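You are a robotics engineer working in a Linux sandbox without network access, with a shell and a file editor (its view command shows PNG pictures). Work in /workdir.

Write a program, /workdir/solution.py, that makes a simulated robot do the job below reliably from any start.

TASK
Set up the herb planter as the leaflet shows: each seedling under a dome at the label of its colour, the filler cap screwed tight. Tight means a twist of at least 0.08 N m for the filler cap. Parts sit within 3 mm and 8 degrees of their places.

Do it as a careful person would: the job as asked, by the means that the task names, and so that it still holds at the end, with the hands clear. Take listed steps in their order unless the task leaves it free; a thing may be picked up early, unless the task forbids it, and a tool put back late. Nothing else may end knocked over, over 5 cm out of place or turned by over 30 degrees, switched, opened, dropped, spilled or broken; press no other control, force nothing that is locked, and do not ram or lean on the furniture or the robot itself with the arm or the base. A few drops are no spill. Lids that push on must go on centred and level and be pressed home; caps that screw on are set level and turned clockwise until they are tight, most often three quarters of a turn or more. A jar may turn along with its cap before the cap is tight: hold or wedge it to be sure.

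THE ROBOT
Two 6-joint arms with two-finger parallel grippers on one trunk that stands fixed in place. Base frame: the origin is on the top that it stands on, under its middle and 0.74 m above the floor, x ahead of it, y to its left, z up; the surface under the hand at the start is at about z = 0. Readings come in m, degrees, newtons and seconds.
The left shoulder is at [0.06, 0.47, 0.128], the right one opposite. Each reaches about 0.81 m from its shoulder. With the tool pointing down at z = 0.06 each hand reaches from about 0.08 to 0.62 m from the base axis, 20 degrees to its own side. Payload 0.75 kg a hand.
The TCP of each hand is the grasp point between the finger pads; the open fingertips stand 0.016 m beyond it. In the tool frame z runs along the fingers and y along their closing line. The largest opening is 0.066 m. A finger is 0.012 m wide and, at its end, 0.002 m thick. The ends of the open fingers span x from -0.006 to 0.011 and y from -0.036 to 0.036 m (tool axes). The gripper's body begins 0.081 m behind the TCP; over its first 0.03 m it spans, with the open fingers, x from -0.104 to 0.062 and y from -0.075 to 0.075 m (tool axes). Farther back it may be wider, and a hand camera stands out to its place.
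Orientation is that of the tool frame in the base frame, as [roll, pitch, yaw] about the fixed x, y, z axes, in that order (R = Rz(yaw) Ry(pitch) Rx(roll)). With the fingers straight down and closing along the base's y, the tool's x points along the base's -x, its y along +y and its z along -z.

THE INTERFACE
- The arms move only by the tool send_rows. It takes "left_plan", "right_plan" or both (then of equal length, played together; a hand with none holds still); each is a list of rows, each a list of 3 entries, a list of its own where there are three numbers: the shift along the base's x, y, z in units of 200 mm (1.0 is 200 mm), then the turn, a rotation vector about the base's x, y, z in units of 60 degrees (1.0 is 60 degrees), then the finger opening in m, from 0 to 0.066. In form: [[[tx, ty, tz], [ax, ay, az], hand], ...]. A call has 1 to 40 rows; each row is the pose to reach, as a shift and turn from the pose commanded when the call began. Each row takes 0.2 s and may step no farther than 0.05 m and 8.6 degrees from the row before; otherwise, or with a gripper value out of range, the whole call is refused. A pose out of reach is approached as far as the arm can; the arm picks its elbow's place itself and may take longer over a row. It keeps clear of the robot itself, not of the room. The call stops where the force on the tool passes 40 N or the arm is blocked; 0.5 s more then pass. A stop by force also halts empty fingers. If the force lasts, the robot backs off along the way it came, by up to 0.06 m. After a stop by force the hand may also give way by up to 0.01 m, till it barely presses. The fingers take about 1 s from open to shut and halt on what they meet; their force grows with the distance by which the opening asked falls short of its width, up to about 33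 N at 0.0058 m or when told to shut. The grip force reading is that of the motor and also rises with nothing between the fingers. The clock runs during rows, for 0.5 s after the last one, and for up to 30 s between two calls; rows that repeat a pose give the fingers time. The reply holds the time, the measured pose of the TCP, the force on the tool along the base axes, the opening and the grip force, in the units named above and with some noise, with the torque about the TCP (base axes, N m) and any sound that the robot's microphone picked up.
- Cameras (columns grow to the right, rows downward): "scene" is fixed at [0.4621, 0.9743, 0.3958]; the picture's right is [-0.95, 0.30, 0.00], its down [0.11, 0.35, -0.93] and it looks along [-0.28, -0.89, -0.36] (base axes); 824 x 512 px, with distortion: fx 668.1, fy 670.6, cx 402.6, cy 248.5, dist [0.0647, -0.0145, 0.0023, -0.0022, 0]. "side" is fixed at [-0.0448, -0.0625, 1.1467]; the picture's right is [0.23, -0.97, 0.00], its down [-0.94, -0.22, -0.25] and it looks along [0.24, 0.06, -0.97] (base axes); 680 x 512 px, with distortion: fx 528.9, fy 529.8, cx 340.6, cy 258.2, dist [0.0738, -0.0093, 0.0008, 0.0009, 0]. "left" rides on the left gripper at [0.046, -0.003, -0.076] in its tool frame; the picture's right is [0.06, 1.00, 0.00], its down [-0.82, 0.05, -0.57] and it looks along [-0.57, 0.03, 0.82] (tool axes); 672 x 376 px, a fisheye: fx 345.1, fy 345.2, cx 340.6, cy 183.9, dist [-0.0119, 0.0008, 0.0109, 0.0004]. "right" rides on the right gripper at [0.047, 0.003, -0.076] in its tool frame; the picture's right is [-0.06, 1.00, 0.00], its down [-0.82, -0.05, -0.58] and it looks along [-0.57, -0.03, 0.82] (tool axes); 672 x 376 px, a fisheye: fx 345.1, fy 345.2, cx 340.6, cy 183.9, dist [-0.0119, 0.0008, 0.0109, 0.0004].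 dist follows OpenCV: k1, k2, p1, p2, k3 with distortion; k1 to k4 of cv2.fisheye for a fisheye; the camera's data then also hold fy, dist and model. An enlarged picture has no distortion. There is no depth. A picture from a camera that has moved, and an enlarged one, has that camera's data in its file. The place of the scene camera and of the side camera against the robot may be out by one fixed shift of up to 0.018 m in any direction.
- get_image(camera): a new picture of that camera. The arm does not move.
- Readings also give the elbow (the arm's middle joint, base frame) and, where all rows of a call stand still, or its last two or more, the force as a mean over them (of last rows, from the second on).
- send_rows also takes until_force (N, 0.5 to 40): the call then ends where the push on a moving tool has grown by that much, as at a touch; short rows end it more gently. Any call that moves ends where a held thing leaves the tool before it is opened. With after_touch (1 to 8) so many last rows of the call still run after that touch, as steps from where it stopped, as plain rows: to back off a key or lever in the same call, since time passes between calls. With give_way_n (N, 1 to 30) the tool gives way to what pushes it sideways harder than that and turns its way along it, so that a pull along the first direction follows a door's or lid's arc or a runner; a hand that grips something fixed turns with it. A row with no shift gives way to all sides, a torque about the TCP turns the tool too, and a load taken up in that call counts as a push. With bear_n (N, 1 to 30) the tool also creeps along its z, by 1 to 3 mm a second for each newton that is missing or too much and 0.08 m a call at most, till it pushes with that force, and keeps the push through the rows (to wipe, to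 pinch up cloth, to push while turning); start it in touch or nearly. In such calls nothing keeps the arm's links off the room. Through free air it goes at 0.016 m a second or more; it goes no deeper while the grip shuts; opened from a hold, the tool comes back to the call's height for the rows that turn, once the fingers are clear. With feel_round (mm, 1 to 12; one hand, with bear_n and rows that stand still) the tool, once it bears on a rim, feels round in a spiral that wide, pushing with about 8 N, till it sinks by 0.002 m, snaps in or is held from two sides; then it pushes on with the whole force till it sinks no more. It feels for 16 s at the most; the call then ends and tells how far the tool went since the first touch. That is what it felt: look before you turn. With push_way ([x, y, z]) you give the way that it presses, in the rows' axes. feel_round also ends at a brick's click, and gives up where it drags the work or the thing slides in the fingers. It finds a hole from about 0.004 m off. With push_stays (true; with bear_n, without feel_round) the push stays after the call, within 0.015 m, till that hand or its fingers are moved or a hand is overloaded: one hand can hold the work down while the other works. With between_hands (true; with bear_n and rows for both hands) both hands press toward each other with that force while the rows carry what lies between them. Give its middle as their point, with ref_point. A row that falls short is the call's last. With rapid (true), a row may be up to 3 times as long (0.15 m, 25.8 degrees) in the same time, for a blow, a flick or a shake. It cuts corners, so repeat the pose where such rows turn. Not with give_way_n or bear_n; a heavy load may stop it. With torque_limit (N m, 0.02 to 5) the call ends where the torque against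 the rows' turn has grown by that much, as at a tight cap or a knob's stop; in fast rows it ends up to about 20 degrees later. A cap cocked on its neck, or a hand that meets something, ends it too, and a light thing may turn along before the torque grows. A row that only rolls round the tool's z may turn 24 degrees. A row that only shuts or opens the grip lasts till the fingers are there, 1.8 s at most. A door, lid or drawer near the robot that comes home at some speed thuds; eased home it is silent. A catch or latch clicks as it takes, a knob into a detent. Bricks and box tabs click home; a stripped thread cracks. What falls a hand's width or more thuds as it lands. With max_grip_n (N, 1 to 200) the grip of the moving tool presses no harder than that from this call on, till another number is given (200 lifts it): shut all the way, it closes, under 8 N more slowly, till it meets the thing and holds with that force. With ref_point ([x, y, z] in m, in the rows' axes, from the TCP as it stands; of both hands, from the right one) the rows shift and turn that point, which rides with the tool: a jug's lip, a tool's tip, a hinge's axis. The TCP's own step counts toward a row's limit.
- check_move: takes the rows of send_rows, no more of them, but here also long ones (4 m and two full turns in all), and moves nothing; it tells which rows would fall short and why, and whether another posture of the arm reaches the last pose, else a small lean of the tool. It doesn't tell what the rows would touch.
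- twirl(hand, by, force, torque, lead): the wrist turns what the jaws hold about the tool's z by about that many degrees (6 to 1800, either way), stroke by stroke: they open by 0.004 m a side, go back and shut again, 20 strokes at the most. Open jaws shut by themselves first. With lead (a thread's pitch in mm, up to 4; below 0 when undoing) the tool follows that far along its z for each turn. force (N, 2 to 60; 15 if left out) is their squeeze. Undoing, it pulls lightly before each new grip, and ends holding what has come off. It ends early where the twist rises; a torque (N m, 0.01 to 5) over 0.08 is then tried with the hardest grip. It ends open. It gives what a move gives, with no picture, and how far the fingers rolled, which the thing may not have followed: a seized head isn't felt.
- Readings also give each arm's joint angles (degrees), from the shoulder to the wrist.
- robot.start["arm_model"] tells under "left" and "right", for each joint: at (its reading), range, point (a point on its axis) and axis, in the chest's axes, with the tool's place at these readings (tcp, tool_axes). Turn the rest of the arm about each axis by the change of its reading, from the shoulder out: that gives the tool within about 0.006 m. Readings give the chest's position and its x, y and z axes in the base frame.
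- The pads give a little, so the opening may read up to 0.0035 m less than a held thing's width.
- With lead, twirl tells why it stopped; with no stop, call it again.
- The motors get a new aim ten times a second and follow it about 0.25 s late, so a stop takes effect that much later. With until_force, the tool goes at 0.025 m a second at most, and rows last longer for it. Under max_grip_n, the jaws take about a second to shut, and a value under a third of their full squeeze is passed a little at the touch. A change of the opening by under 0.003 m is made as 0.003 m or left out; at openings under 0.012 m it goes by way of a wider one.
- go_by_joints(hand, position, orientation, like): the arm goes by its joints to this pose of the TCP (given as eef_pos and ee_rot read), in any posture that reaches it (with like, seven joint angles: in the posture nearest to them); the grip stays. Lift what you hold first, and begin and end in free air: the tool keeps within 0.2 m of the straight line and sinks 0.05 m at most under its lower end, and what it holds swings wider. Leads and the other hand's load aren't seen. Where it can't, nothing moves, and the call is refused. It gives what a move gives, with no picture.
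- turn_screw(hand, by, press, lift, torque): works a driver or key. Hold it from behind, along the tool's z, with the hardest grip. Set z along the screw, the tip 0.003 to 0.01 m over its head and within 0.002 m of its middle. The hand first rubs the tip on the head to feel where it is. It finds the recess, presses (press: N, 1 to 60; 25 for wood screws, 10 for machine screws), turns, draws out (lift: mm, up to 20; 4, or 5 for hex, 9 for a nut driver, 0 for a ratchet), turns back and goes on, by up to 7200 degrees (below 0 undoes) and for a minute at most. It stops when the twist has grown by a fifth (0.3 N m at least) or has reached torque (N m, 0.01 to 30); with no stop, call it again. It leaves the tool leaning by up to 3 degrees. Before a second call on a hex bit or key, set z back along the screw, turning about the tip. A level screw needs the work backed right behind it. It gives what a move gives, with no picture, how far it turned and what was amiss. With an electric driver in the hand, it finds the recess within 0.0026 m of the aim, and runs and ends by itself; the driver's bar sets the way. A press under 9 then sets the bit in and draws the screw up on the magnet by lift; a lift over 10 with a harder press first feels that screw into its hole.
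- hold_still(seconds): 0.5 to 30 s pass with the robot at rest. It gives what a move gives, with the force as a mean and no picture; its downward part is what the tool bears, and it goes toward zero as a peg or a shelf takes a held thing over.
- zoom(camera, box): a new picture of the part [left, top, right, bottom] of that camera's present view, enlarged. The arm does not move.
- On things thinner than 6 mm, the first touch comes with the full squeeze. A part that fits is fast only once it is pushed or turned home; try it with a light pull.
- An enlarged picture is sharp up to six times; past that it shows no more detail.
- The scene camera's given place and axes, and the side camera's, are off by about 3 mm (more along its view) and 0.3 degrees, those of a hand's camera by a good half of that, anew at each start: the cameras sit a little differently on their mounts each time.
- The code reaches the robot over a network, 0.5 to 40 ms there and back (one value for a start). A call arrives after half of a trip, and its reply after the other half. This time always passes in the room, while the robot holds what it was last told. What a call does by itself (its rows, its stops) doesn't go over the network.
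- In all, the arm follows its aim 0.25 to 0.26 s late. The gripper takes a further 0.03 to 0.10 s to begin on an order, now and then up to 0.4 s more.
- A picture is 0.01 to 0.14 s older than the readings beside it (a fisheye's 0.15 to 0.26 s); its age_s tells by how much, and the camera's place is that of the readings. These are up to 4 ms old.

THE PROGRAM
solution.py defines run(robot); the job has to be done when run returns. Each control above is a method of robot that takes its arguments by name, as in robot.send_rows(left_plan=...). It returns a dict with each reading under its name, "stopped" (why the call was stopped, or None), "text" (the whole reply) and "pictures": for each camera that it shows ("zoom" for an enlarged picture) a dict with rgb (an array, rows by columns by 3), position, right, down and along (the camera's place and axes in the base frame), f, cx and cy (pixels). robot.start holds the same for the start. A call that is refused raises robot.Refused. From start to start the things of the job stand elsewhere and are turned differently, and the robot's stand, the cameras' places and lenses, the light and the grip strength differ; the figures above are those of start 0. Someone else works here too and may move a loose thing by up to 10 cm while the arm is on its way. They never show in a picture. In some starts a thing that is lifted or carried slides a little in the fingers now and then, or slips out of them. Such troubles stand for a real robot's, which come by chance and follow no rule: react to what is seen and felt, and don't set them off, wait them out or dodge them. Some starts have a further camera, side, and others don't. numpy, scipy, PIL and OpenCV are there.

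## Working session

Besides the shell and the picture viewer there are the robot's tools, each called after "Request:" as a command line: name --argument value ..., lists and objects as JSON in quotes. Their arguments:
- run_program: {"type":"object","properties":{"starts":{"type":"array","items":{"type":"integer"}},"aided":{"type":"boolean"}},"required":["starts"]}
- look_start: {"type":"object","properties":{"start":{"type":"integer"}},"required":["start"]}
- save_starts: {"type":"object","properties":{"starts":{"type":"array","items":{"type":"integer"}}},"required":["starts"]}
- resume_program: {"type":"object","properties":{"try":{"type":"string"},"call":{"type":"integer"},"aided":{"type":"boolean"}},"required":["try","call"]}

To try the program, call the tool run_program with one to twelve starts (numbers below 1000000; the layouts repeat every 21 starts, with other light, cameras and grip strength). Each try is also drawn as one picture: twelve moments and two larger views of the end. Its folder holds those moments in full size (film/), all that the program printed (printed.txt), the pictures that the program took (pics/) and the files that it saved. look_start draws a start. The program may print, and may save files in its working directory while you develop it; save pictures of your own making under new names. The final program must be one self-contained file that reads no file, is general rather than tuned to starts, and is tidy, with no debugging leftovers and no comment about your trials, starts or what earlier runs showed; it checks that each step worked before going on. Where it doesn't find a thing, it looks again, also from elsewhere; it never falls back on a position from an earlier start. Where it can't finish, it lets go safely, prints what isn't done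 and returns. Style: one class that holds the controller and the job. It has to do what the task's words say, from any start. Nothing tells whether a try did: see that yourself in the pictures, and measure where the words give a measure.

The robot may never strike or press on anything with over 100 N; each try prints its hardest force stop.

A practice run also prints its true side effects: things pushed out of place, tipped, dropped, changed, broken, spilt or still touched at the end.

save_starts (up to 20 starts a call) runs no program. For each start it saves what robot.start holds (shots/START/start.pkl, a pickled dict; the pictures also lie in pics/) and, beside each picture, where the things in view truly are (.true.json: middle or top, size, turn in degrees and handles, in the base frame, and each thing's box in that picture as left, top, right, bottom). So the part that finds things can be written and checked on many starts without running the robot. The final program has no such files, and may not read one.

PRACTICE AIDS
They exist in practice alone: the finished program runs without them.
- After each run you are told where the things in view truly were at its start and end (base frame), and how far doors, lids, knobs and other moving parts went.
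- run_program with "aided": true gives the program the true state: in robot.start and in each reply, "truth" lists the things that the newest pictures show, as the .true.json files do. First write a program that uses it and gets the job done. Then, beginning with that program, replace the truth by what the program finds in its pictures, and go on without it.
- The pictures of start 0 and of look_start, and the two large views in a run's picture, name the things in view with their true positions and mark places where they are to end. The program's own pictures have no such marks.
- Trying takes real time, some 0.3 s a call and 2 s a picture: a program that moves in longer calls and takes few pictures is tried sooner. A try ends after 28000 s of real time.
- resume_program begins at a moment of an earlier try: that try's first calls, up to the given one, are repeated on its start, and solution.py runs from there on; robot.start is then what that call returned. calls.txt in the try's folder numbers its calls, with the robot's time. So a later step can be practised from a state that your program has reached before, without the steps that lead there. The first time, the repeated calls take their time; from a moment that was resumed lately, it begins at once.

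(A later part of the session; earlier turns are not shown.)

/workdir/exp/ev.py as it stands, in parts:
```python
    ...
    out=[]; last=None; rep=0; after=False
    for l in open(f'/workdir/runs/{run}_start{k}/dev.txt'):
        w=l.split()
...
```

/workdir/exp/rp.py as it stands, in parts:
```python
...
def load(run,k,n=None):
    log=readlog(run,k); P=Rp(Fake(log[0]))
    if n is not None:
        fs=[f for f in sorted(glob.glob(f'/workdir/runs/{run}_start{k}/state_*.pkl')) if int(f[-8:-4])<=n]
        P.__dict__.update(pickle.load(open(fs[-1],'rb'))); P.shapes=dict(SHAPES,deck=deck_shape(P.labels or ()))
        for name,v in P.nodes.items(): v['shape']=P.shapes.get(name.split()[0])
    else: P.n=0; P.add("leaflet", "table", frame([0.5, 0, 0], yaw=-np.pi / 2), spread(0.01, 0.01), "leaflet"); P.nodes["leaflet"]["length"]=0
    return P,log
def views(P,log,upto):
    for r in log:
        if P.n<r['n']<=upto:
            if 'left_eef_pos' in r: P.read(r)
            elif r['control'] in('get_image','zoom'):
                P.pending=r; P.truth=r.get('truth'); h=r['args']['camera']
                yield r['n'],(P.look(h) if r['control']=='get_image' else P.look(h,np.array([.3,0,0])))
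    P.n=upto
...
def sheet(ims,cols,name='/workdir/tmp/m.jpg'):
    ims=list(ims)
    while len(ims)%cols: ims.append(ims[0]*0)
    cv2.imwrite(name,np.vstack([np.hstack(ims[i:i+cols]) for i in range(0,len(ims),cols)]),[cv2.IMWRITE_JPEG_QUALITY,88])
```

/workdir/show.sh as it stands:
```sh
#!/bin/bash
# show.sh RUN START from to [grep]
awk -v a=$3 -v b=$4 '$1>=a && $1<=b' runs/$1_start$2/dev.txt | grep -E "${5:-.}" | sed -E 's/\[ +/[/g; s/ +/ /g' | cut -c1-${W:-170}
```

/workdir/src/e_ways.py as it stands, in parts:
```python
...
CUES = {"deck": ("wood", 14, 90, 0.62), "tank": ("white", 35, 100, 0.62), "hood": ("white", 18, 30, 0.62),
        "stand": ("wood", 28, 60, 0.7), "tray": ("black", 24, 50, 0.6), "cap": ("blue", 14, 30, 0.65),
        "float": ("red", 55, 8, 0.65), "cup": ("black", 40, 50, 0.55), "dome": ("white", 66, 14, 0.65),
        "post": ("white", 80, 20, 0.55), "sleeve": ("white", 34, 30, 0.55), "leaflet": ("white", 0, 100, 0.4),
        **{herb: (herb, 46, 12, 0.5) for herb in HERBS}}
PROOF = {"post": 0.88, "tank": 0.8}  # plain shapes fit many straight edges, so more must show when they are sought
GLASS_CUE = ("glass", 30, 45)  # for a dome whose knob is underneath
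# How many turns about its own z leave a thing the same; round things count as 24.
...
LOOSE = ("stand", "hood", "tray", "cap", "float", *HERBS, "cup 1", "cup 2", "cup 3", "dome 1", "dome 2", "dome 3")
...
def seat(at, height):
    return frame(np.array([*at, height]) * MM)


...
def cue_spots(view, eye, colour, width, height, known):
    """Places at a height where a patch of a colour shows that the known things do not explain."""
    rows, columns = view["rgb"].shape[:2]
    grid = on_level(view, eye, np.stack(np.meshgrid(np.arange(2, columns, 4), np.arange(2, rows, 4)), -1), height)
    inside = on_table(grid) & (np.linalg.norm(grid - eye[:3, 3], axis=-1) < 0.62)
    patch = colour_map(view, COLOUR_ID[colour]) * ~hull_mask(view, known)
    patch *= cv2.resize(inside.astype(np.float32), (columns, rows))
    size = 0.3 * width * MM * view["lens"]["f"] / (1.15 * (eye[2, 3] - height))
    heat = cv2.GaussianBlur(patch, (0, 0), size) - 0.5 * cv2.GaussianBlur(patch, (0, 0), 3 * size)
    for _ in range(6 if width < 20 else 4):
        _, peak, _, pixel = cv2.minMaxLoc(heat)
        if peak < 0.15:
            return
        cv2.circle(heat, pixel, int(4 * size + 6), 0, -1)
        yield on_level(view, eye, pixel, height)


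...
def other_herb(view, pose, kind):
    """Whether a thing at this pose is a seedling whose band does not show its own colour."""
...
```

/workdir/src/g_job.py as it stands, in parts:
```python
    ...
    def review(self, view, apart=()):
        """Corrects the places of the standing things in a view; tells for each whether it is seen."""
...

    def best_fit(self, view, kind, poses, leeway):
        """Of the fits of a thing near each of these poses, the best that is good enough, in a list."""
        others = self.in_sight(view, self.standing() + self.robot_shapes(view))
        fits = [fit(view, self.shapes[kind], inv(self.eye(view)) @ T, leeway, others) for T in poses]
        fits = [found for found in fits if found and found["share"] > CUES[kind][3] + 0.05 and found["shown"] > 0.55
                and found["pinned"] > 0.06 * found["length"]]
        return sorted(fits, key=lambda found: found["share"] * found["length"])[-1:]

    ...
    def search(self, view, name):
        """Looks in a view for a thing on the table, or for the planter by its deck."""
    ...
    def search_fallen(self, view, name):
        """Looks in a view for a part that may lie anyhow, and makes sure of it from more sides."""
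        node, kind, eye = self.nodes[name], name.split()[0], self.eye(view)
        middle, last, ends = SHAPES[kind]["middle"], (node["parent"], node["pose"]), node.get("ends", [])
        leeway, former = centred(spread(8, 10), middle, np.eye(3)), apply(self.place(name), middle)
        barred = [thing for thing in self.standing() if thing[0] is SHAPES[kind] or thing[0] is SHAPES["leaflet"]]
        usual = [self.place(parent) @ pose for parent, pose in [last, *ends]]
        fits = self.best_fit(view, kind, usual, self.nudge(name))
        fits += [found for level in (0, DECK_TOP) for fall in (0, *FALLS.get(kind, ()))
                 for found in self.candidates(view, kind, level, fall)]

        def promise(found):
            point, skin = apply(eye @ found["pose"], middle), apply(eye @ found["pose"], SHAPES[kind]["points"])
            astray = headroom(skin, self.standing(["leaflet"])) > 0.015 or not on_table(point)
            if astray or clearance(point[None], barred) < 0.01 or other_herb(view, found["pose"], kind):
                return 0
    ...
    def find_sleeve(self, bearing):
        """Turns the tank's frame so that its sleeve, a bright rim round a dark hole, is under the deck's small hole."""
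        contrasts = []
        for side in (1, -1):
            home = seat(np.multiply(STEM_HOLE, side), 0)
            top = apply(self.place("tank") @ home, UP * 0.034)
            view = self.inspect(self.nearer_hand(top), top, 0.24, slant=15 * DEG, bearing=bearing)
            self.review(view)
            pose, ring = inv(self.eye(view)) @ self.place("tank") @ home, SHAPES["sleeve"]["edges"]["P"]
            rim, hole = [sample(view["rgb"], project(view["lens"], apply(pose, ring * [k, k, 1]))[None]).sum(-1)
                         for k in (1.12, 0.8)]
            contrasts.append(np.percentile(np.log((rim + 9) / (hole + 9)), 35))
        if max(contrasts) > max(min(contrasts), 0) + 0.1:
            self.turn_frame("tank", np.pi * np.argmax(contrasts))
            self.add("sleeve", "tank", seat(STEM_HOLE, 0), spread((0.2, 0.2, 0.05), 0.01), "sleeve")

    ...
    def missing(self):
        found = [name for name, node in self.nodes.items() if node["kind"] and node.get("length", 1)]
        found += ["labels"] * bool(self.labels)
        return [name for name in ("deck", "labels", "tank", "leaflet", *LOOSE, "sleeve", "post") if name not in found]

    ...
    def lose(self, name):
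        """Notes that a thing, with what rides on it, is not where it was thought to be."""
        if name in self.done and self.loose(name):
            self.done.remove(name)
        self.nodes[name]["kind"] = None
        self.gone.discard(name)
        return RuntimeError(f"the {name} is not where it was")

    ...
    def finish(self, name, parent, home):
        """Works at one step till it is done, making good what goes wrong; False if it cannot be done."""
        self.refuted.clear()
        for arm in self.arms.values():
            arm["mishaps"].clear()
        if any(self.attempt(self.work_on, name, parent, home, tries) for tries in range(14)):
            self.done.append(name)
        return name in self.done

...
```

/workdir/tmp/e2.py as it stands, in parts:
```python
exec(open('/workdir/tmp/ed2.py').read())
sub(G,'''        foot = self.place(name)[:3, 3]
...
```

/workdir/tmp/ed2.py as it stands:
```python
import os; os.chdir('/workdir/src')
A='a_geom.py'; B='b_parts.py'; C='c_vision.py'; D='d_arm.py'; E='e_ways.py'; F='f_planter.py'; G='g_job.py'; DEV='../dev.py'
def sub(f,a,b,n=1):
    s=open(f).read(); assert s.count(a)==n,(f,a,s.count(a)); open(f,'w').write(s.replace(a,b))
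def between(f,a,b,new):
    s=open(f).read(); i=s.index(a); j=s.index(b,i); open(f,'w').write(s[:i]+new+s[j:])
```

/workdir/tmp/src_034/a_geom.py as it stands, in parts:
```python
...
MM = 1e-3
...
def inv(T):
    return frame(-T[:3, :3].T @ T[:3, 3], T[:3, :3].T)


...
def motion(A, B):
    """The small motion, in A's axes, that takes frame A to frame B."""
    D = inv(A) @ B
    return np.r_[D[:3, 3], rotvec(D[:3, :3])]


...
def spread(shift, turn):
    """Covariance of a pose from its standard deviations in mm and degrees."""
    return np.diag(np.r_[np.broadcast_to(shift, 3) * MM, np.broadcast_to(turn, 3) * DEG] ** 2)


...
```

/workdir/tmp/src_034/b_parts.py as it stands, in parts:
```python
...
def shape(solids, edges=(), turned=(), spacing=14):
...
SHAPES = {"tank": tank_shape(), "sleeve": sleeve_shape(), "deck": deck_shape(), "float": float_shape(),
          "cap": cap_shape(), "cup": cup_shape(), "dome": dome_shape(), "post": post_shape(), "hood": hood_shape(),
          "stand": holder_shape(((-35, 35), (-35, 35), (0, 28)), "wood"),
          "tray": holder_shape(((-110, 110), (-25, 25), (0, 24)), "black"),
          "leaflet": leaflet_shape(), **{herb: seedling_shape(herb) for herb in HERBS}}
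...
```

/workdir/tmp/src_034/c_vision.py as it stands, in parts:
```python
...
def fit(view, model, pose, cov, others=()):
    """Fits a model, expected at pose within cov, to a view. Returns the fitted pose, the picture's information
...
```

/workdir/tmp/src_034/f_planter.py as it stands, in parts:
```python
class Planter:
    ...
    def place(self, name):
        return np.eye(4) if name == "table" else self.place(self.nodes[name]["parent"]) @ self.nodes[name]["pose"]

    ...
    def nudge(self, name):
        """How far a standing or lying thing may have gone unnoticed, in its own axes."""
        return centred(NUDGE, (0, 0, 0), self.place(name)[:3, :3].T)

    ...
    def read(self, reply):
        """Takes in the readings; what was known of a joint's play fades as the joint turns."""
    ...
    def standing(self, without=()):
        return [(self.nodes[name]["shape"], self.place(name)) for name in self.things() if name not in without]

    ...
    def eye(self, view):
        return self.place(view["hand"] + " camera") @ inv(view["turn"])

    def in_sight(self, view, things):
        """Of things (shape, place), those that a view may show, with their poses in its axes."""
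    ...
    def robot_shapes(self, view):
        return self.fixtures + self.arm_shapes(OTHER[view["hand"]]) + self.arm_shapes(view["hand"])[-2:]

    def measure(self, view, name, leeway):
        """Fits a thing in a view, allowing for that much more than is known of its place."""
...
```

View /workdir/tmp/m.jpg

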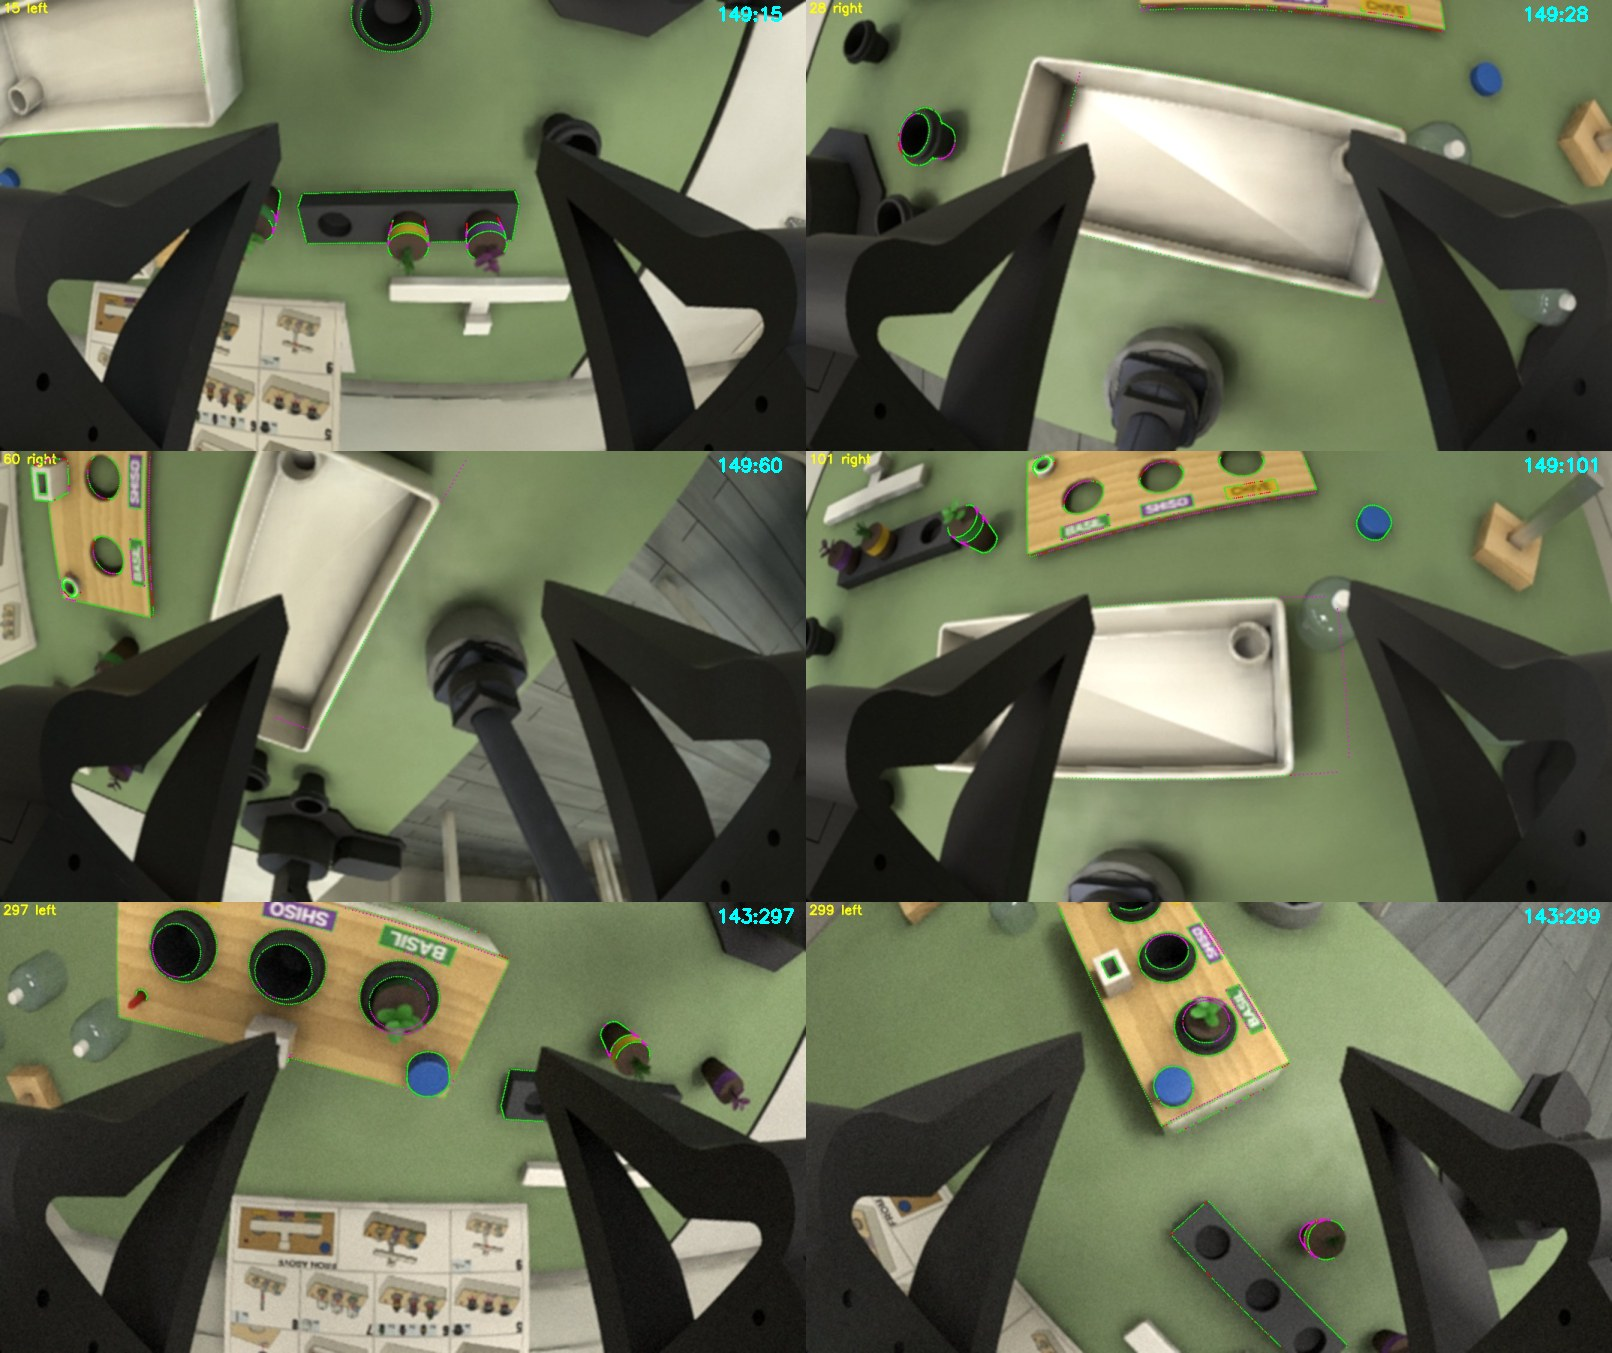

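```bash
cd /workdir && cat exp/rp.py | head -60; python3 - <<'E'
import re,glob
import numpy as np
rows=[]
for f in sorted(glob.glob('/workdir/runs/03[04567]_start*/dev.txt')):
    L=open(f).read().split('\n'); tag=f.split('/')[-2]
    looks=[]; cur=None
    for l in L:
        if ' look ' in l: cur=dict(n=l[:4],tank=None); looks.append(cur)
        m=re.search(r'    tank +(True|False) sh (\S+) len +(\d+) shown (\S+)',l)
        if m and cur is not None: cur['tank']=(m[1][0],float(m[2]),int(m[3]))
        if re.search(r' sleeve \[',l):
            c=[round(float(x),2) for x in re.findall(r'\((-?[\d.e-]+)\)',l)]
            rows.append((tag,looks[-2]['tank'],looks[-1]['tank'],c))
good=[r for r in rows if r[0] not in('037_start149','034_start120')]
print(len(good))
for r in sorted(good,key=lambda r:min((t[1] if t else -1) for t in r[1:3]))[:12]: print(r)
print(np.percentile([max(r[3])-max(min(r[3]),0) for r in good],[0,5,25,50]))
for r in rows:
    if r not in good: print('BAD',r)
E
```

```text
# passive replay helpers:  P,log=load('010',9[,state]);  for n,view in views(P,log,a,b): ...
import sys,pickle,glob,os
exec(''.join(open(f).read() for f in sorted(glob.glob('/workdir/src/[a-z]_*.py'))))
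np.set_printoptions(precision=2,suppress=True,linewidth=200)
def readlog(run,k):
    f=open(f'/workdir/runs/{run}_start{k}/log.pkl','rb'); out=[]
    while True:
        try: out.append(pickle.load(f))
        except EOFError: return out
class Fake:
    def __init__(s,start): s.start=start
class Rp(Planter):
    def call(s,control,**a): return s.pending
def load(run,k,n=None):
    log=readlog(run,k); P=Rp(Fake(log[0]))
    if n is not None:
        fs=[f for f in sorted(glob.glob(f'/workdir/runs/{run}_start{k}/state_*.pkl')) if int(f[-8:-4])<=n]
        P.__dict__.update(pickle.load(open(fs[-1],'rb'))); P.shapes=dict(SHAPES,deck=deck_shape(P.labels or ()))
        for name,v in P.nodes.items(): v['shape']=P.shapes.get(name.split()[0])
    else: P.n=0; P.add("leaflet", "table", frame([0.5, 0, 0], yaw=-np.pi / 2), spread(0.01, 0.01), "leaflet"); P.nodes["leaflet"]["length"]=0
    return P,log
def views(P,log,upto):
    for r in log:
        if P.n<r['n']<=upto:
            if 'left_eef_pos' in r: P.read(r)
            elif r['control'] in('get_image','zoom'):
                P.pending=r; P.truth=r.get('truth'); h=r['args']['camera']
                yield r['n'],(P.look(h) if r['control']=='get_image' else P.look(h,np.array([.3,0,0])))
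    P.n=upto
def overlay(view,found,pad=25,size=330,label=''):
    uv=project(view['lens'],apply(found['pose'],found['edges']['P'])); c=(uv.min(0)+uv.max(0))/2; h=(uv.max(0)-uv.min(0)).max()/2+pad; z=size/(2*h)
    M=np.array([[z,0,size/2-c[0]*z],[0,z,size/2-c[1]*z]]); im=cv2.warpAffine(np.clip(view['rgb'][...,::-1]*1.15,0,255).astype(np.uint8),M,(size,size),flags=cv2.INTER_CUBIC)
    for u,q,e in zip(uv*z+M[:,2],found['quality'],found['residual']):
        cv2.circle(im,tuple(int(x) for x in np.round(u*8)),8,(0,255,0) if q>.25 and abs(e)<1.2*view['blur'] else (0,0,255) if q>.25 else (255,0,255),-1,shift=3)
    cv2.putText(im,label+' %.2f/%d'%(found['share'],found['length']),(3,15),0,.5,(0,255,255),1); return im
def sheet(ims,cols,name='/workdir/tmp/m.jpg'):
    ims=list(ims)
    while len(ims)%cols: ims.append(ims[0]*0)
    cv2.imwrite(name,np.vstack([np.hstack(ims[i:i+cols]) for i in range(0,len(ims),cols)]),[cv2.IMWRITE_JPEG_QUALITY,88])
65
('037_start148', ('T', 0.93, 90), ('T', 1.0, 112), [-0.11, 0.07])
('030_start107', ('T', 0.96, 132), ('T', 1.0, 87), [-0.03, 0.32])
('030_start117', ('T', 0.96, 130), ('T', 1.0, 88), [0.16, -0.03])
('036_start140', ('T', 0.96, 133), ('T', 1.0, 89), [-0.1, 0.29])
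('037_start144', ('T', 0.96, 86), ('T', 1.0, 117), [0.15, -0.0])
('037_start147', ('T', 0.96, 133), ('T', 1.0, 93), [-0.09, 0.21])
('034_start126', ('T', 0.97, 136), ('T', 1.0, 94), [-0.05, 0.28])
('034_start104', ('T', 0.98, 135), ('T', 1.0, 88), [-0.07, 0.35])
('034_start118', ('T', 0.98, 104), ('T', 1.0, 94), [-0.08, 0.28])
('034_start119', ('T', 0.98, 137), ('T', 1.0, 87), [-0.09, 0.26])
('034_start128', ('T', 0.98, 135), ('T', 1.0, 88), [-0.07, 0.32])
('035_start116', ('T', 0.98, 136), ('T', 1.0, 90), [-0.09, 0.15])
[-0.05   0.036  0.14   0.25 ]
BAD ('034_start120', ('F', 0.11, 94), ('F', 0.07, 35), [-0.04, 0.03])
BAD ('034_start120', ('T', 0.84, 79), ('T', 0.82, 92), [-0.15, 0.06])
BAD ('034_start120', ('F', 0.46, 111), ('F', 0.59, 45), [-0.13, 0.07])
BAD ('034_start120', ('T', 0.72, 93), ('F', 0.11, 53), [-0.1, 0.02])
BAD ('034_start120', ('F', 0.43, 67), ('F', 0.09, 55), [-0.15, 0.06])
BAD ('034_start120', ('T', 0.78, 59), ('T', 0.68, 56), [-0.11, 0.05])
BAD ('034_start120', ('T', 0.63, 77), ('F', 0.52, 25), [-0.13, 0.06])
BAD ('034_start120', ('F', 0.17, 85), ('F', 0.09, 65), [-0.06, 0.02])
BAD ('034_start120', ('T', 0.85, 81), ('T', 0.82, 91), [-0.12, 0.05])
BAD ('034_start120', ('T', 0.64, 109), ('F', 0.61, 49), [-0.11, 0.07])
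BAD ('034_start120', ('F', 0.49, 98), ('T', 0.63, 47), [-0.11, 0.09])
BAD ('034_start120', ('F', 0.15, 94), ('F', 0.09, 57), [-0.16, 0.05])
BAD ('034_start120', ('T', 0.76, 59), ('T', 0.72, 87), [-0.18, 0.07])
BAD ('034_start120', ('T', 0.66, 118), ('F', 0.6, 46), [-0.11, 0.07])
BAD ('034_start120', ('F', 0.12, 81), ('F', 0.09, 62), [-0.06, 0.01])
BAD ('034_start120', ('F', 0.37, 67), ('T', 0.87, 82), [-0.15, 0.06])
BAD ('034_start120', ('T', 0.82, 60), ('T', 0.65, 53), [-0.13, 0.05])
BAD ('034_start120', ('T', 0.63, 102), ('F', 0.52, 25), [-0.11, 0.06])
BAD ('034_start120', ('F', 0.16, 94), ('F', 0.07, 33), [-0.01, 0.01])
BAD ('034_start120', ('T', 0.83, 79), ('T', 0.77, 86), [-0.14, 0.07])
BAD ('034_start120', ('F', 0.52, 113), ('F', 0.62, 47), [-0.11, 0.06])
BAD ('034_start120', ('T', 0.82, 93), ('F', 0.11, 54), [-0.08, 0.01])
BAD ('034_start120', ('F', 0.35, 66), ('F', 0.09, 57), [-0.1, 0.04])
BAD ('034_start120', ('T', 0.83, 61), ('T', 0.75, 61), [-0.14, 0.07])
BAD ('037_start149', ('F', 0.1, 92), ('F', 0.07, 18), [-0.01, 0.03])
BAD ('037_start149', ('F', 0.55, 69), ('T', 0.73, 85), [-0.13, 0.09])
BAD ('037_start149', ('F', 0.31, 110), ('F', 0.51, 37), [-0.05, 0.12])
```

```bash
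cd /workdir && cat > exp/incup.py <<'E'
exec(open('/workdir/exp/rp.py').read())
P,log=load('037',143,283); P.nodes['green']['kind']=None
ims=[]
for n,view in views(P,log,340):
    if n<297: continue
    P.review(view); out=[]
    for c in ('cup 1','cup 2','cup 3'):
        T=P.place(c)@seat((0,0),4); others=P.in_sight(view,P.standing()+P.robot_shapes(view))
        f=fit(view,SHAPES['green'],inv(P.eye(view))@T,P.nudge(c),others)
        if f and f['due']>5:
            out.append('%s sh %.2f shown %.2f pin %.2f due %d oh %d d %.0f'%(c[-1],f['share'],f['shown'],f['pinned']/max(f['length'],1),f['due'],other_herb(view,f['pose'],'green'),np.linalg.norm(motion(T,P.eye(view)@f['pose'])[:3])/MM))
    print(n,' | '.join(out))
E
python3 exp/incup.py; grep -n -A16 "^def seedling_shape" src/b_parts.py; for s in 142 145 151 152; do W=110 ./show.sh 037 $s 280 460 "(green|purple|yellow) (True|False)" | tail -8 | cut -c1-60 | tr '\n' ';'; echo; done
```

```text
297 1 sh 0.58 shown 0.39 pin 0.42 due 23 oh 0 d 1 | 2 sh 0.08 shown 0.54 pin 0.08 due 31 oh 1 d 10 | 3 sh 0.07 shown 0.38 pin 0.01 due 22 oh 1 d 1
299 1 sh 0.52 shown 0.39 pin 0.43 due 17 oh 1 d 1 | 2 sh 0.16 shown 0.38 pin 0.20 due 16 oh 1 d 0
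301 1 sh 0.71 shown 0.40 pin 0.48 due 23 oh 0 d 2 | 2 sh 0.13 shown 0.55 pin 0.09 due 31 oh 1 d 11 | 3 sh 0.16 shown 0.37 pin 0.18 due 17 oh 1 d 3
303 1 sh 0.57 shown 0.39 pin 0.38 due 17 oh 0 d 2 | 2 sh 0.09 shown 0.53 pin 0.09 due 23 oh 1 d 10
305 1 sh 0.72 shown 0.40 pin 0.48 due 23 oh 0 d 2 | 2 sh 0.02 shown 0.45 pin 0.01 due 25 oh 1 d 9 | 3 sh 0.02 shown 0.23 pin -0.00 due 13 oh 1 d 10
307 1 sh 0.60 shown 0.39 pin 0.45 due 17 oh 1 d 1 | 2 sh 0.15 shown 0.38 pin 0.21 due 16 oh 1 d 0 | 3 sh 0.17 shown 0.37 pin 0.18 due 14 oh 1 d 3
310 2 sh 0.13 shown 0.38 pin 0.22 due 21 oh 1 d 1 | 3 sh 0.01 shown 0.49 pin 0.00 due 30 oh 1 d 11
312 1 sh 0.69 shown 0.38 pin 0.47 due 22 oh 0 d 2 | 2 sh 0.04 shown 0.49 pin 0.03 due 29 oh 1 d 10 | 3 sh 0.59 shown 0.32 pin 0.10 due 11 oh 1 d 7
314 1 sh 0.78 shown 0.20 pin 0.37 due 13 oh 0 d 2
317 1 sh 0.67 shown 0.19 pin 0.34 due 11 oh 0 d 1 | 2 sh 0.07 shown 0.43 pin 0.15 due 21 oh 1 d 9 | 3 sh 0.18 shown 0.40 pin 0.19 due 17 oh 1 d 4
319 1 sh 0.79 shown 0.41 pin 0.43 due 23 oh 0 d 2 | 2 sh 0.15 shown 0.55 pin 0.09 due 31 oh 1 d 11
321 
323 1 sh 0.50 shown 0.16 pin 0.23 due 9 oh 0 d 2
325 
327 
330 
332 1 sh 0.67 shown 0.38 pin 0.42 due 11 oh 0 d 0 | 2 sh 0.36 shown 0.40 pin 0.29 due 11 oh 0 d 7
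334 
338 
340 
187:def seedling_shape(herb):
188-    solids = [drum([(13.4, 0), (19.1, 39.7), (19.1, 53)], "soil"), drum([(4, 53), (15, 64), (15, 73), (6, 79)], "none")]
189-    profile = [(0, 0, "soil"), (13.4, 0, "soil"), (19.1, 39.7, herb), (19.1, 53, "soil"), (0, 53, "none")]
190-    return shape(solids, [], [lathe(profile, spacing=1.0)])
191-
192-
193-def dome_shape():
194-    glass = [(28.7, 0), (28.7, 40.5), (26.5, 49), (20, 55), (7, 56.5)]
195-    knob = [(0, 56.5, "white"), (7, 56.5, "white"), (7, 69, "white", 1.7), (0, 69, "none")]
196-    return shape([drum(glass, "glass", hides_own=False), drum([(7, 56.5), (7, 69)], "white")], [],
197-                 [lathe([(r, z, "mirror") for r, z in [(0, 0)] + glass]), lathe(knob, spacing=0.8)])
198-
199-
200-def post_shape():
201-    """A bright metal bar, chamfered at its ends; it shows the same either way up."""
202-    x, y, edges = (-10, 10), (-6, 6), []
203-    for (p, q, out), (r, s, _) in zip(sides(x, y), sides((-8.6, 8.6), (-4.6, 4.6))):
```

```bash
cd /workdir && sed -n 95,224p src/c_vision.py
```

```text
    distance = np.linalg.norm(X, axis=1)
    beside = corner + unit(np.cross(D, eye - P)) * (distance * 2.0 / lens["f"])[:, None]
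    keep = np.ones(len(P), bool)
    for piece in model["solids"]:
        if piece["hides_own"]:
            keep &= entry(piece, eye, corner, -0.5 * MM) > 1 - 2.5 * MM / distance
    hidden = spacing[~keep].sum()
    behind, behind_colour = np.full(len(P), np.inf), np.zeros(len(P), int)
    for other, other_pose in [(model, pose)] + others:
        into = inv(other_pose) @ pose
        start, ends = apply(into, eye), apply(into, beside)
        sight = unit(ends - start)
        for piece in other["solids"]:
            to_piece = piece["middle"] - start
            miss = to_piece @ to_piece - np.maximum(sight @ to_piece, 0) ** 2
            near = np.flatnonzero(keep & (miss < (piece["radius"] + 3 * MM) ** 2))
            if not len(near) or (other is model and not piece["hides_own"]):
                continue
            t = entry(piece, start, ends[near], 0.0)
            closer = t < behind[near]
            behind[near[closer]], behind_colour[near[closer]] = t[closer], COLOUR_ID[piece["colour"]]
            if other_pose is not pose:
                keep[near] &= entry(piece, start, apply(into, P[near]), 1.0 * MM) > 1 - 4 * MM / distance[near]
    keep &= (outer > 0) | (behind_colour != inner)
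    along = (project(lens, apply(pose, P + D * 1e-4)) - uv) / 1e-4
    normal = unit(along)[:, ::-1] * [-1, 1]
    weight = np.minimum(np.linalg.norm(along, axis=1) * spacing / (4 * view["blur"]), 1.0)
    return dict(P=P[keep], normal=normal[keep], inner=inner[keep], outer=outer[keep], weight=weight[keep],
                shown=spacing[keep].sum() / (samples[5].sum() - hidden + 1e-9))


def linearise(lens, pose, P):
    """Pixels of a model's points and their change with a small motion of the model."""
    X = apply(pose, P)
    uv = project(lens, X)
    by_shift = np.stack([(project(lens, X + pose[:3, k] * 1e-5) - uv) / 1e-5 for k in range(3)], -1)
    return uv, np.concatenate([by_shift, np.cross(P[:, None, :], by_shift)], -1)


def outline_score(view, at, normal, inner, gap):
    """For each row of pixels in at, how well the edge samples there part their colours from the rest."""
    score = 0
    for colour in np.unique(inner):
        k = inner == colour
        image = view["rgb"] if colour == MIRROR else colour_map(view, colour)
        contrast = sample(image, at[:, k] - normal[k] * gap) - sample(image, at[:, k] + normal[k] * gap)
        score = score + (np.minimum(np.abs(contrast).sum(-1) / 40, 1) if colour == MIRROR else contrast).sum(1)
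    return score


def rough_fit(view, edges, pose, cov):
    """The motion within cov that best lays the edges on their colours, by a search that narrows."""
    rng = np.random.default_rng(0)
    outline = np.flatnonzero(edges["inner"] != edges["outer"])
    if len(outline) < 8:
        return np.zeros(6)
    pick = rng.choice(outline, 100, p=edges["weight"][outline] / edges["weight"][outline].sum())
    uv, J = linearise(view["lens"], pose, edges["P"][pick])
    values, axes = np.linalg.eigh(cov)
    root = axes * np.sqrt(np.maximum(values, 0))
    J = J @ root
    reach, size = np.sqrt((J ** 2).sum((1, 2)).mean()), np.sqrt(uv.var(0).sum())
    best, scale = np.zeros(6), 1.2
    while reach * scale > 1.5 * view["blur"]:
        draws = best + rng.standard_normal((int(np.clip(60 * reach * scale, 300, 1500)), 6)) * scale
        draws[0] = best
        at = uv + (draws @ J.reshape(-1, 6).T).reshape(len(draws), -1, 2)
        gap = np.clip(reach * scale / 4, 1.5, max(1.5, size / 5))
        score = outline_score(view, at, edges["normal"][pick], edges["inner"][pick], gap) - 0.5 * (draws ** 2).sum(1)
        best, scale = draws[score.argmax()], scale * 0.55
    return root @ best


def match_edges(view, edges, uv, reach):
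    """For each sample, the offset along its normal of the best edge of its colours, and that edge's quality."""
    offsets = np.arange(-np.ceil(reach) - 3, np.ceil(reach) + 3.1, 0.5)
    normal = edges["normal"]
    at = uv[:, None] + normal[:, None] * offsets[None, :, None]
    along = (normal[:, ::-1] * [1, -1])[:, None]
    rgb = (sample(view["rgb"], at) + sample(view["rgb"], at + along) + sample(view["rgb"], at - along)) / 3
    inner, outer = [likeness(rgb, edges[side][:, None], view["glare"]) for side in ("inner", "outer")]
    change = np.linalg.norm(rgb[:, 4:] - rgb[:, :-4], axis=-1)[:, 3:-3]
    gate = np.maximum(inner[:, :-10] - inner[:, 10:], 0)
    gate *= np.where(edges["outer"][:, None] > 0, outer[:, 10:], 1)
    darker = 1 - rgb[:, 10:].sum(-1) / (rgb[:, :-10].sum(-1) + 1)
    gate = np.where((edges["outer"] == edges["inner"])[:, None], inner[:, :-10] * np.clip(4 * darker, 0, 1), gate)
    gate = np.where((edges["inner"] == MIRROR)[:, None], 1.0, gate)
    offsets = offsets[5:-5]
    peak = np.zeros_like(change, bool)
    peak[:, 1:-1] = (change[:, 1:-1] >= change[:, :-2]) & (change[:, 1:-1] > change[:, 2:])
    quality = peak * np.minimum(change / 18, 1) * np.minimum(gate * 2, 1)
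    k = np.clip((quality * change ** 0.3 * np.exp(-0.5 * (offsets / reach) ** 2)).argmax(1), 1, len(offsets) - 2)
    n = np.arange(len(k))
    before, top, after = change[n, k - 1], change[n, k], change[n, k + 1]
    fine = np.clip(0.25 * (after - before) / np.maximum(2 * top - before - after, 1e-6), -0.5, 0.5)
    return offsets[k] + fine, quality[n, k]


def fit(view, model, pose, cov, others=()):
    """Fits a model, expected at pose within cov, to a view. Returns the fitted pose, the picture's information
    about it (matrix and vector), the share of its outline that shows, the length of the edges that are due, the
    share of these that were found (less if those of one direction are not), their length, and the length of
    those that pin it in its weakest direction."""
    others = list(others)
    edges = visible_edges(view, model, pose, others)
    if edges["weight"].sum() < 4:
        return None
    d = rough_fit(view, edges, pose, cov)
    prior = np.linalg.inv(cov + spread(0.01, 0.01))
    blur = view["blur"]
    for reach in (6 * blur, 3 * blur, 1.8 * blur):
        edges = visible_edges(view, model, pose @ step(d), others)
        if edges["weight"].sum() < 4:
            return None
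        uv, J = linearise(view["lens"], pose @ step(d), edges["P"])
        offset, quality = match_edges(view, edges, uv, reach)
        J = np.einsum("ni,nij->nj", edges["normal"], J)
        target = offset + J @ d
        for width in np.array([0.8, 0.6, 0.45, 0.4, 0.4]) * reach:
            w = edges["weight"] * quality / (1 + ((target - J @ d) / width) ** 2) ** 2 / (0.5 * blur) ** 2
            info, vector = (J.T * w) @ J, (J.T * w) @ target
            d = np.linalg.solve(info + prior, vector)
    found = edges["weight"] * (quality > 0.25) * (np.abs(target - J @ d) < 1.2 * blur)
    ways = unit(J[:, :2])
    held, due = [(ways.T * w) @ ways + 2 * np.eye(2) for w in (found, edges["weight"])]
    share = min(found.sum() / edges["weight"].sum(), 2 * np.linalg.eigvals(np.linalg.solve(due, held)).real.min())
    return dict(pose=pose @ step(d), info=info, vector=vector, shown=edges["shown"], due=edges["weight"].sum(),
                share=share, length=found.sum(), pinned=np.linalg.eigvalsh(held)[0] - 2)
```

```bash
cd /workdir && python3 - <<'E'
exec(open('/workdir/tmp/ed2.py').read())
sub(E,'''PROOF = {"post": 0.88, "tank": 0.8}  # plain shapes fit many straight edges, so more must show when they are sought
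''','''PROOF = {"post": 0.88, "tank": 0.88}  # plain shapes fit many straight edges, so more must show when they are sought
''')
sub(G,'''    def best_fit(self, view, kind, poses, leeway):
        """Of the fits of a thing near each of these poses, the best that is good enough, in a list."""''','''    def best_fit(self, view, kind, poses, leeway, shown=0.55):
        """Of the fits of a thing near each of these poses, the best that is good enough, in a list. That share of its
        outline must be in view."""''')
sub(G,'''found["share"] > CUES[kind][3] + 0.05 and found["shown"] > 0.55
''','''found["share"] > CUES[kind][3] + 0.05 and found["shown"] > shown
''')
sub(G,'''self.best_fit(view, kind, usual, self.nudge(name))''','''self.best_fit(view, kind, usual, self.nudge(name), shown=0.25)''')
sub(G,'''        """Turns the tank's frame so that its sleeve, a bright rim round a dark hole, is under the deck's small hole."""
''','''        """Makes sure of both ends of the tank, and turns its frame so that its sleeve, a bright rim round a dark hole,
        is under the deck's small hole."""
''')
sub(G,'''            self.review(view)
            pose, ring =''','''            self.review(view)
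            found = self.measure(view, "tank", spread(0.4, 0.3))
            if not found or found["share"] < PROOF["tank"]:
                raise self.lose("tank")
            pose, ring =''')
sub(G,'''("deck", "labels", "tank", "leaflet", *LOOSE, "sleeve", "post")''','''("deck", "labels", "tank", "leaflet", "sleeve", *LOOSE, "post")''')
sub(G,'''        self.refuted.clear()
''','''        self.refuted.clear()
        self.searches.pop(name, None)
''')
E
for f in runs/03[04567]_start*/dev.txt; do n=$(grep -c " sleeve \[" $f); [ $n -gt 1 ] && echo -n "$(echo $f | sed 's/.*start//; s/\/.*//'):$n " && grep " sleeve \[" $f | head -4 | sed -E 's/.*sleeve//; s/np.float32//g; s/([0-9]\.[0-9]{2})[0-9]*/\1/g' | tr -d '\n' && echo; done
```

```text
120:24  [(-0.03), (0.02)] [(-0.14), (0.06)] [(-0.13), (0.07)] [(-0.09), (0.01)]
144:2  [(0.07), (-0.00)] [(0.15), (-0.00)]
148:9  [(-0.09), (0.08)] [(-0.11), (0.06)] [(-0.07), (0.02)] [(-0.06), (0.06)]
149:3  [(-0.00), (0.02)] [(-0.13), (0.09)] [(-0.05), (0.12)]
```

```bash
cd /workdir && W=130 ./show.sh 037 148 44 130 "look|sleeve|TROUBLE" | cut -c1-100 | head -50
```

```text
 44 161 218 look right tcp [290.76 -563.43 267.98]
 45 165 220 MISSING ['leaflet', 'sleeve', 'post']
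 48 176 227 look left tcp [279.80 46.13 285.83]
 50 181 231 look left tcp [237.79 166.88 243.60]
 54 199 243 look right tcp [261.40 -75.27 245.29]
 54 199 245 sleeve [np.float32(-0.09292007), np.float32(0.08181)]
 57 213 254 look left tcp [251.30 224.83 233.95]
 60 226 262 look right tcp [273.71 -98.20 245.94]
 60 226 264 sleeve [np.float32(-0.1126123), np.float32(0.06545005)]
 63 239 271 look left tcp [195.42 205.22 246.09]
 66 252 280 look right tcp [311.97 -144.49 234.94]
 66 252 281 sleeve [np.float32(-0.07473058), np.float32(0.028218646)]
 66 252 281 TROUBLE the tank is not where it was
 70 268 291 look left tcp [156.18 50.85 282.44]
 72 273 296 look left tcp [165.36 163.38 242.67]
 75 289 309 look right tcp [264.72 -82.23 244.98]
 75 289 309 sleeve [np.float32(-0.06486942), np.float32(0.06537081)]
 78 303 318 look left tcp [217.16 242.45 233.88]
 81 316 329 look right tcp [274.58 -142.36 235.27]
 81 316 329 sleeve [np.float32(-0.08900406), np.float32(0.03183271)]
 84 329 337 look left tcp [186.46 202.14 245.52]
 87 342 347 look right tcp [331.91 -137.58 235.41]
 87 342 348 sleeve [np.float32(-0.09734015), np.float32(0.057152983)]
 87 342 348 TROUBLE the tank is not where it was
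 90 355 356 look left tcp [312.71 165.18 275.92]
 92 359 359 look left tcp [251.43 223.74 232.55]
 95 371 368 look right tcp [272.46 -101.14 246.61]
 95 371 368 sleeve [np.float32(-0.11271846), np.float32(0.021493848)]
 98 385 376 look left tcp [204.99 204.68 245.28]
 101 397 385 look right tcp [293.12 -145.54 234.24]
 101 397 385 sleeve [np.float32(-0.11297449), np.float32(-0.047571894)]
 104 410 393 look left tcp [178.88 197.30 246.99]
 107 423 402 look right tcp [347.89 -127.17 234.20]
 107 423 402 sleeve [np.float32(-0.13821493), np.float32(0.10735409)]
 109 428 406 look right tcp [428.16 -332.56 261.24]
 110 428 408 look right zoom tcp [427.97 -332.03 261.34]
 112 434 413 look right tcp [129.93 -65.91 126.51]
 115 438 418 look right tcp [131.08 -65.20 112.73]
 120 454 431 look right tcp [299.65 -69.90 174.09]
 120 454 431 sleeve True sh 0.82 len 13 shown 0.55 chi 5.8 d [1.14 0.33 0.02] [-0.06 0.20 0.01] 
 122 457 435 look right tcp [299.04 -69.77 129.48]
```

```bash
cd /workdir && cat > exp/sleevepic.py <<'E'
exec(open('/workdir/exp/rp.py').read())
ims=[]
for run,k,ns in (('037',148,(50,54,60,66,101,107)),('037',144,None),('036',140,None),('037',147,None),('036',131,None)):
    L=open(f'/workdir/runs/{run}_start{k}/dev.txt').read().split('\n')
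    looks=[(int(l[:4])) for l in L if ' look ' in l]; ss=[int(l[:4]) for l in L if ' sleeve [' in l]
    ns=ns or [looks[looks.index(ss[0])-1],ss[0]]
    for n in ns:
        im=cv2.imread(f'/workdir/runs/{run}_start{k}/v/{n:04d}.jpg'); h,w=im.shape[:2]
        c=im[h//2-130:h//2+130,w//2-130:w//2+130].copy(); cv2.putText(c,f'{k}:{n}',(3,15),0,.5,(255,0,0),1); ims.append(c)
sheet(ims,5)
E
python3 exp/sleevepic.py
```

```text
(no output)
```

View /workdir/tmp/m.jpg

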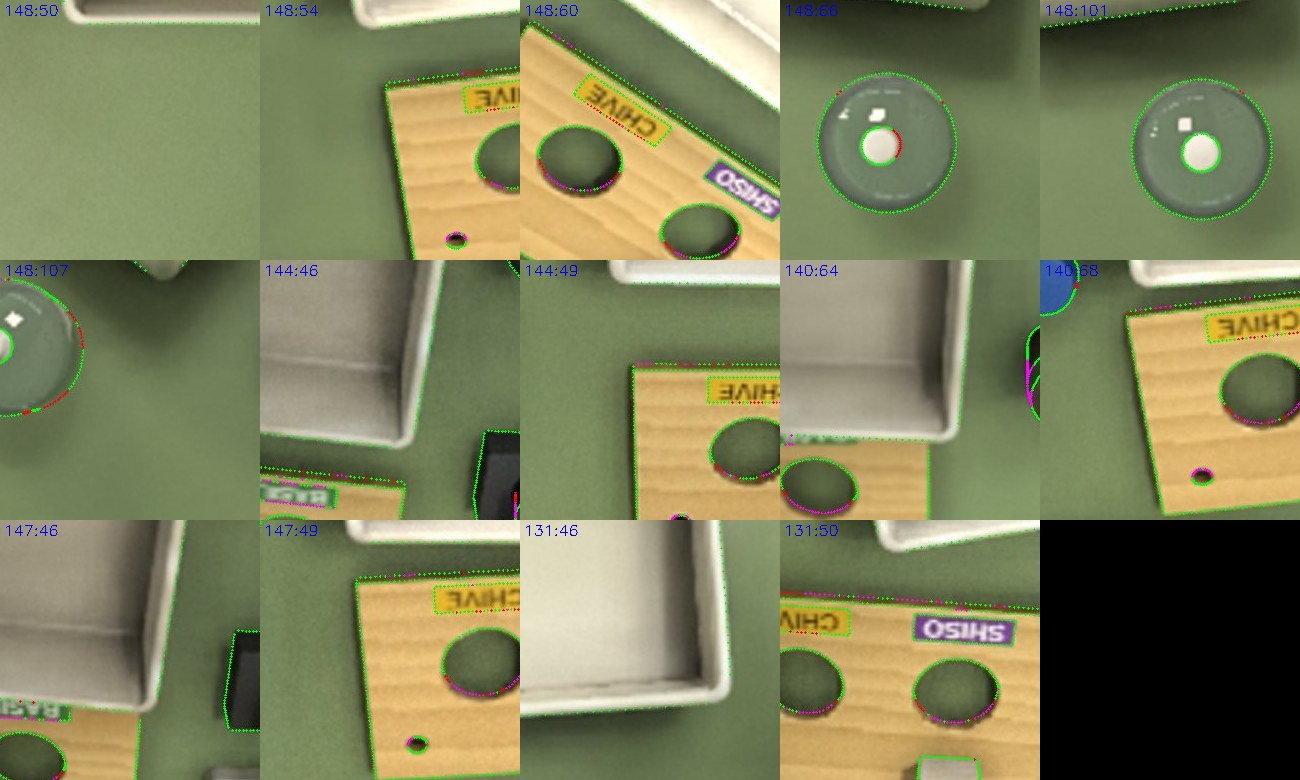

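```bash
cd /workdir && sed -i 's|c=im\[h//2-130:h//2+130,w//2-130:w//2+130\]|c=im[30:290,w//2-130:w//2+130]|' exp/sleevepic.py && python3 exp/sleevepic.py; grep -n -A8 "^def sleeve_shape" src/b_parts.py; grep -n "sleeve" src/b_parts.py
```

```text
146:def sleeve_shape():
147-    profile = [(16, 4, "none"), (16, 34, "mirror"), (12.8, 34, "mirror"), (12.8, 4, "none")]
148-    return shape([drum([(16, 4), (16, 34)], "white")], [], [lathe(profile, spacing=1.0, skip=(1,), creases=(2,))])
149-
150-
151-def deck_shape(labels=()):
152-    board, socket = ((-150, 150), (-65, 65), (6.4, 14)), ((-17, 17), (31, 57), (14, 42))
153-    solids = [block(*board, "wood", hides_own=False), block(*socket, "white"),
154-              drum([(12.4, 14), (12.4, 24)], "white", NECK)]
146:def sleeve_shape():
250:SHAPES = {"tank": tank_shape(), "sleeve": sleeve_shape(), "deck": deck_shape(), "float": float_shape(),
```

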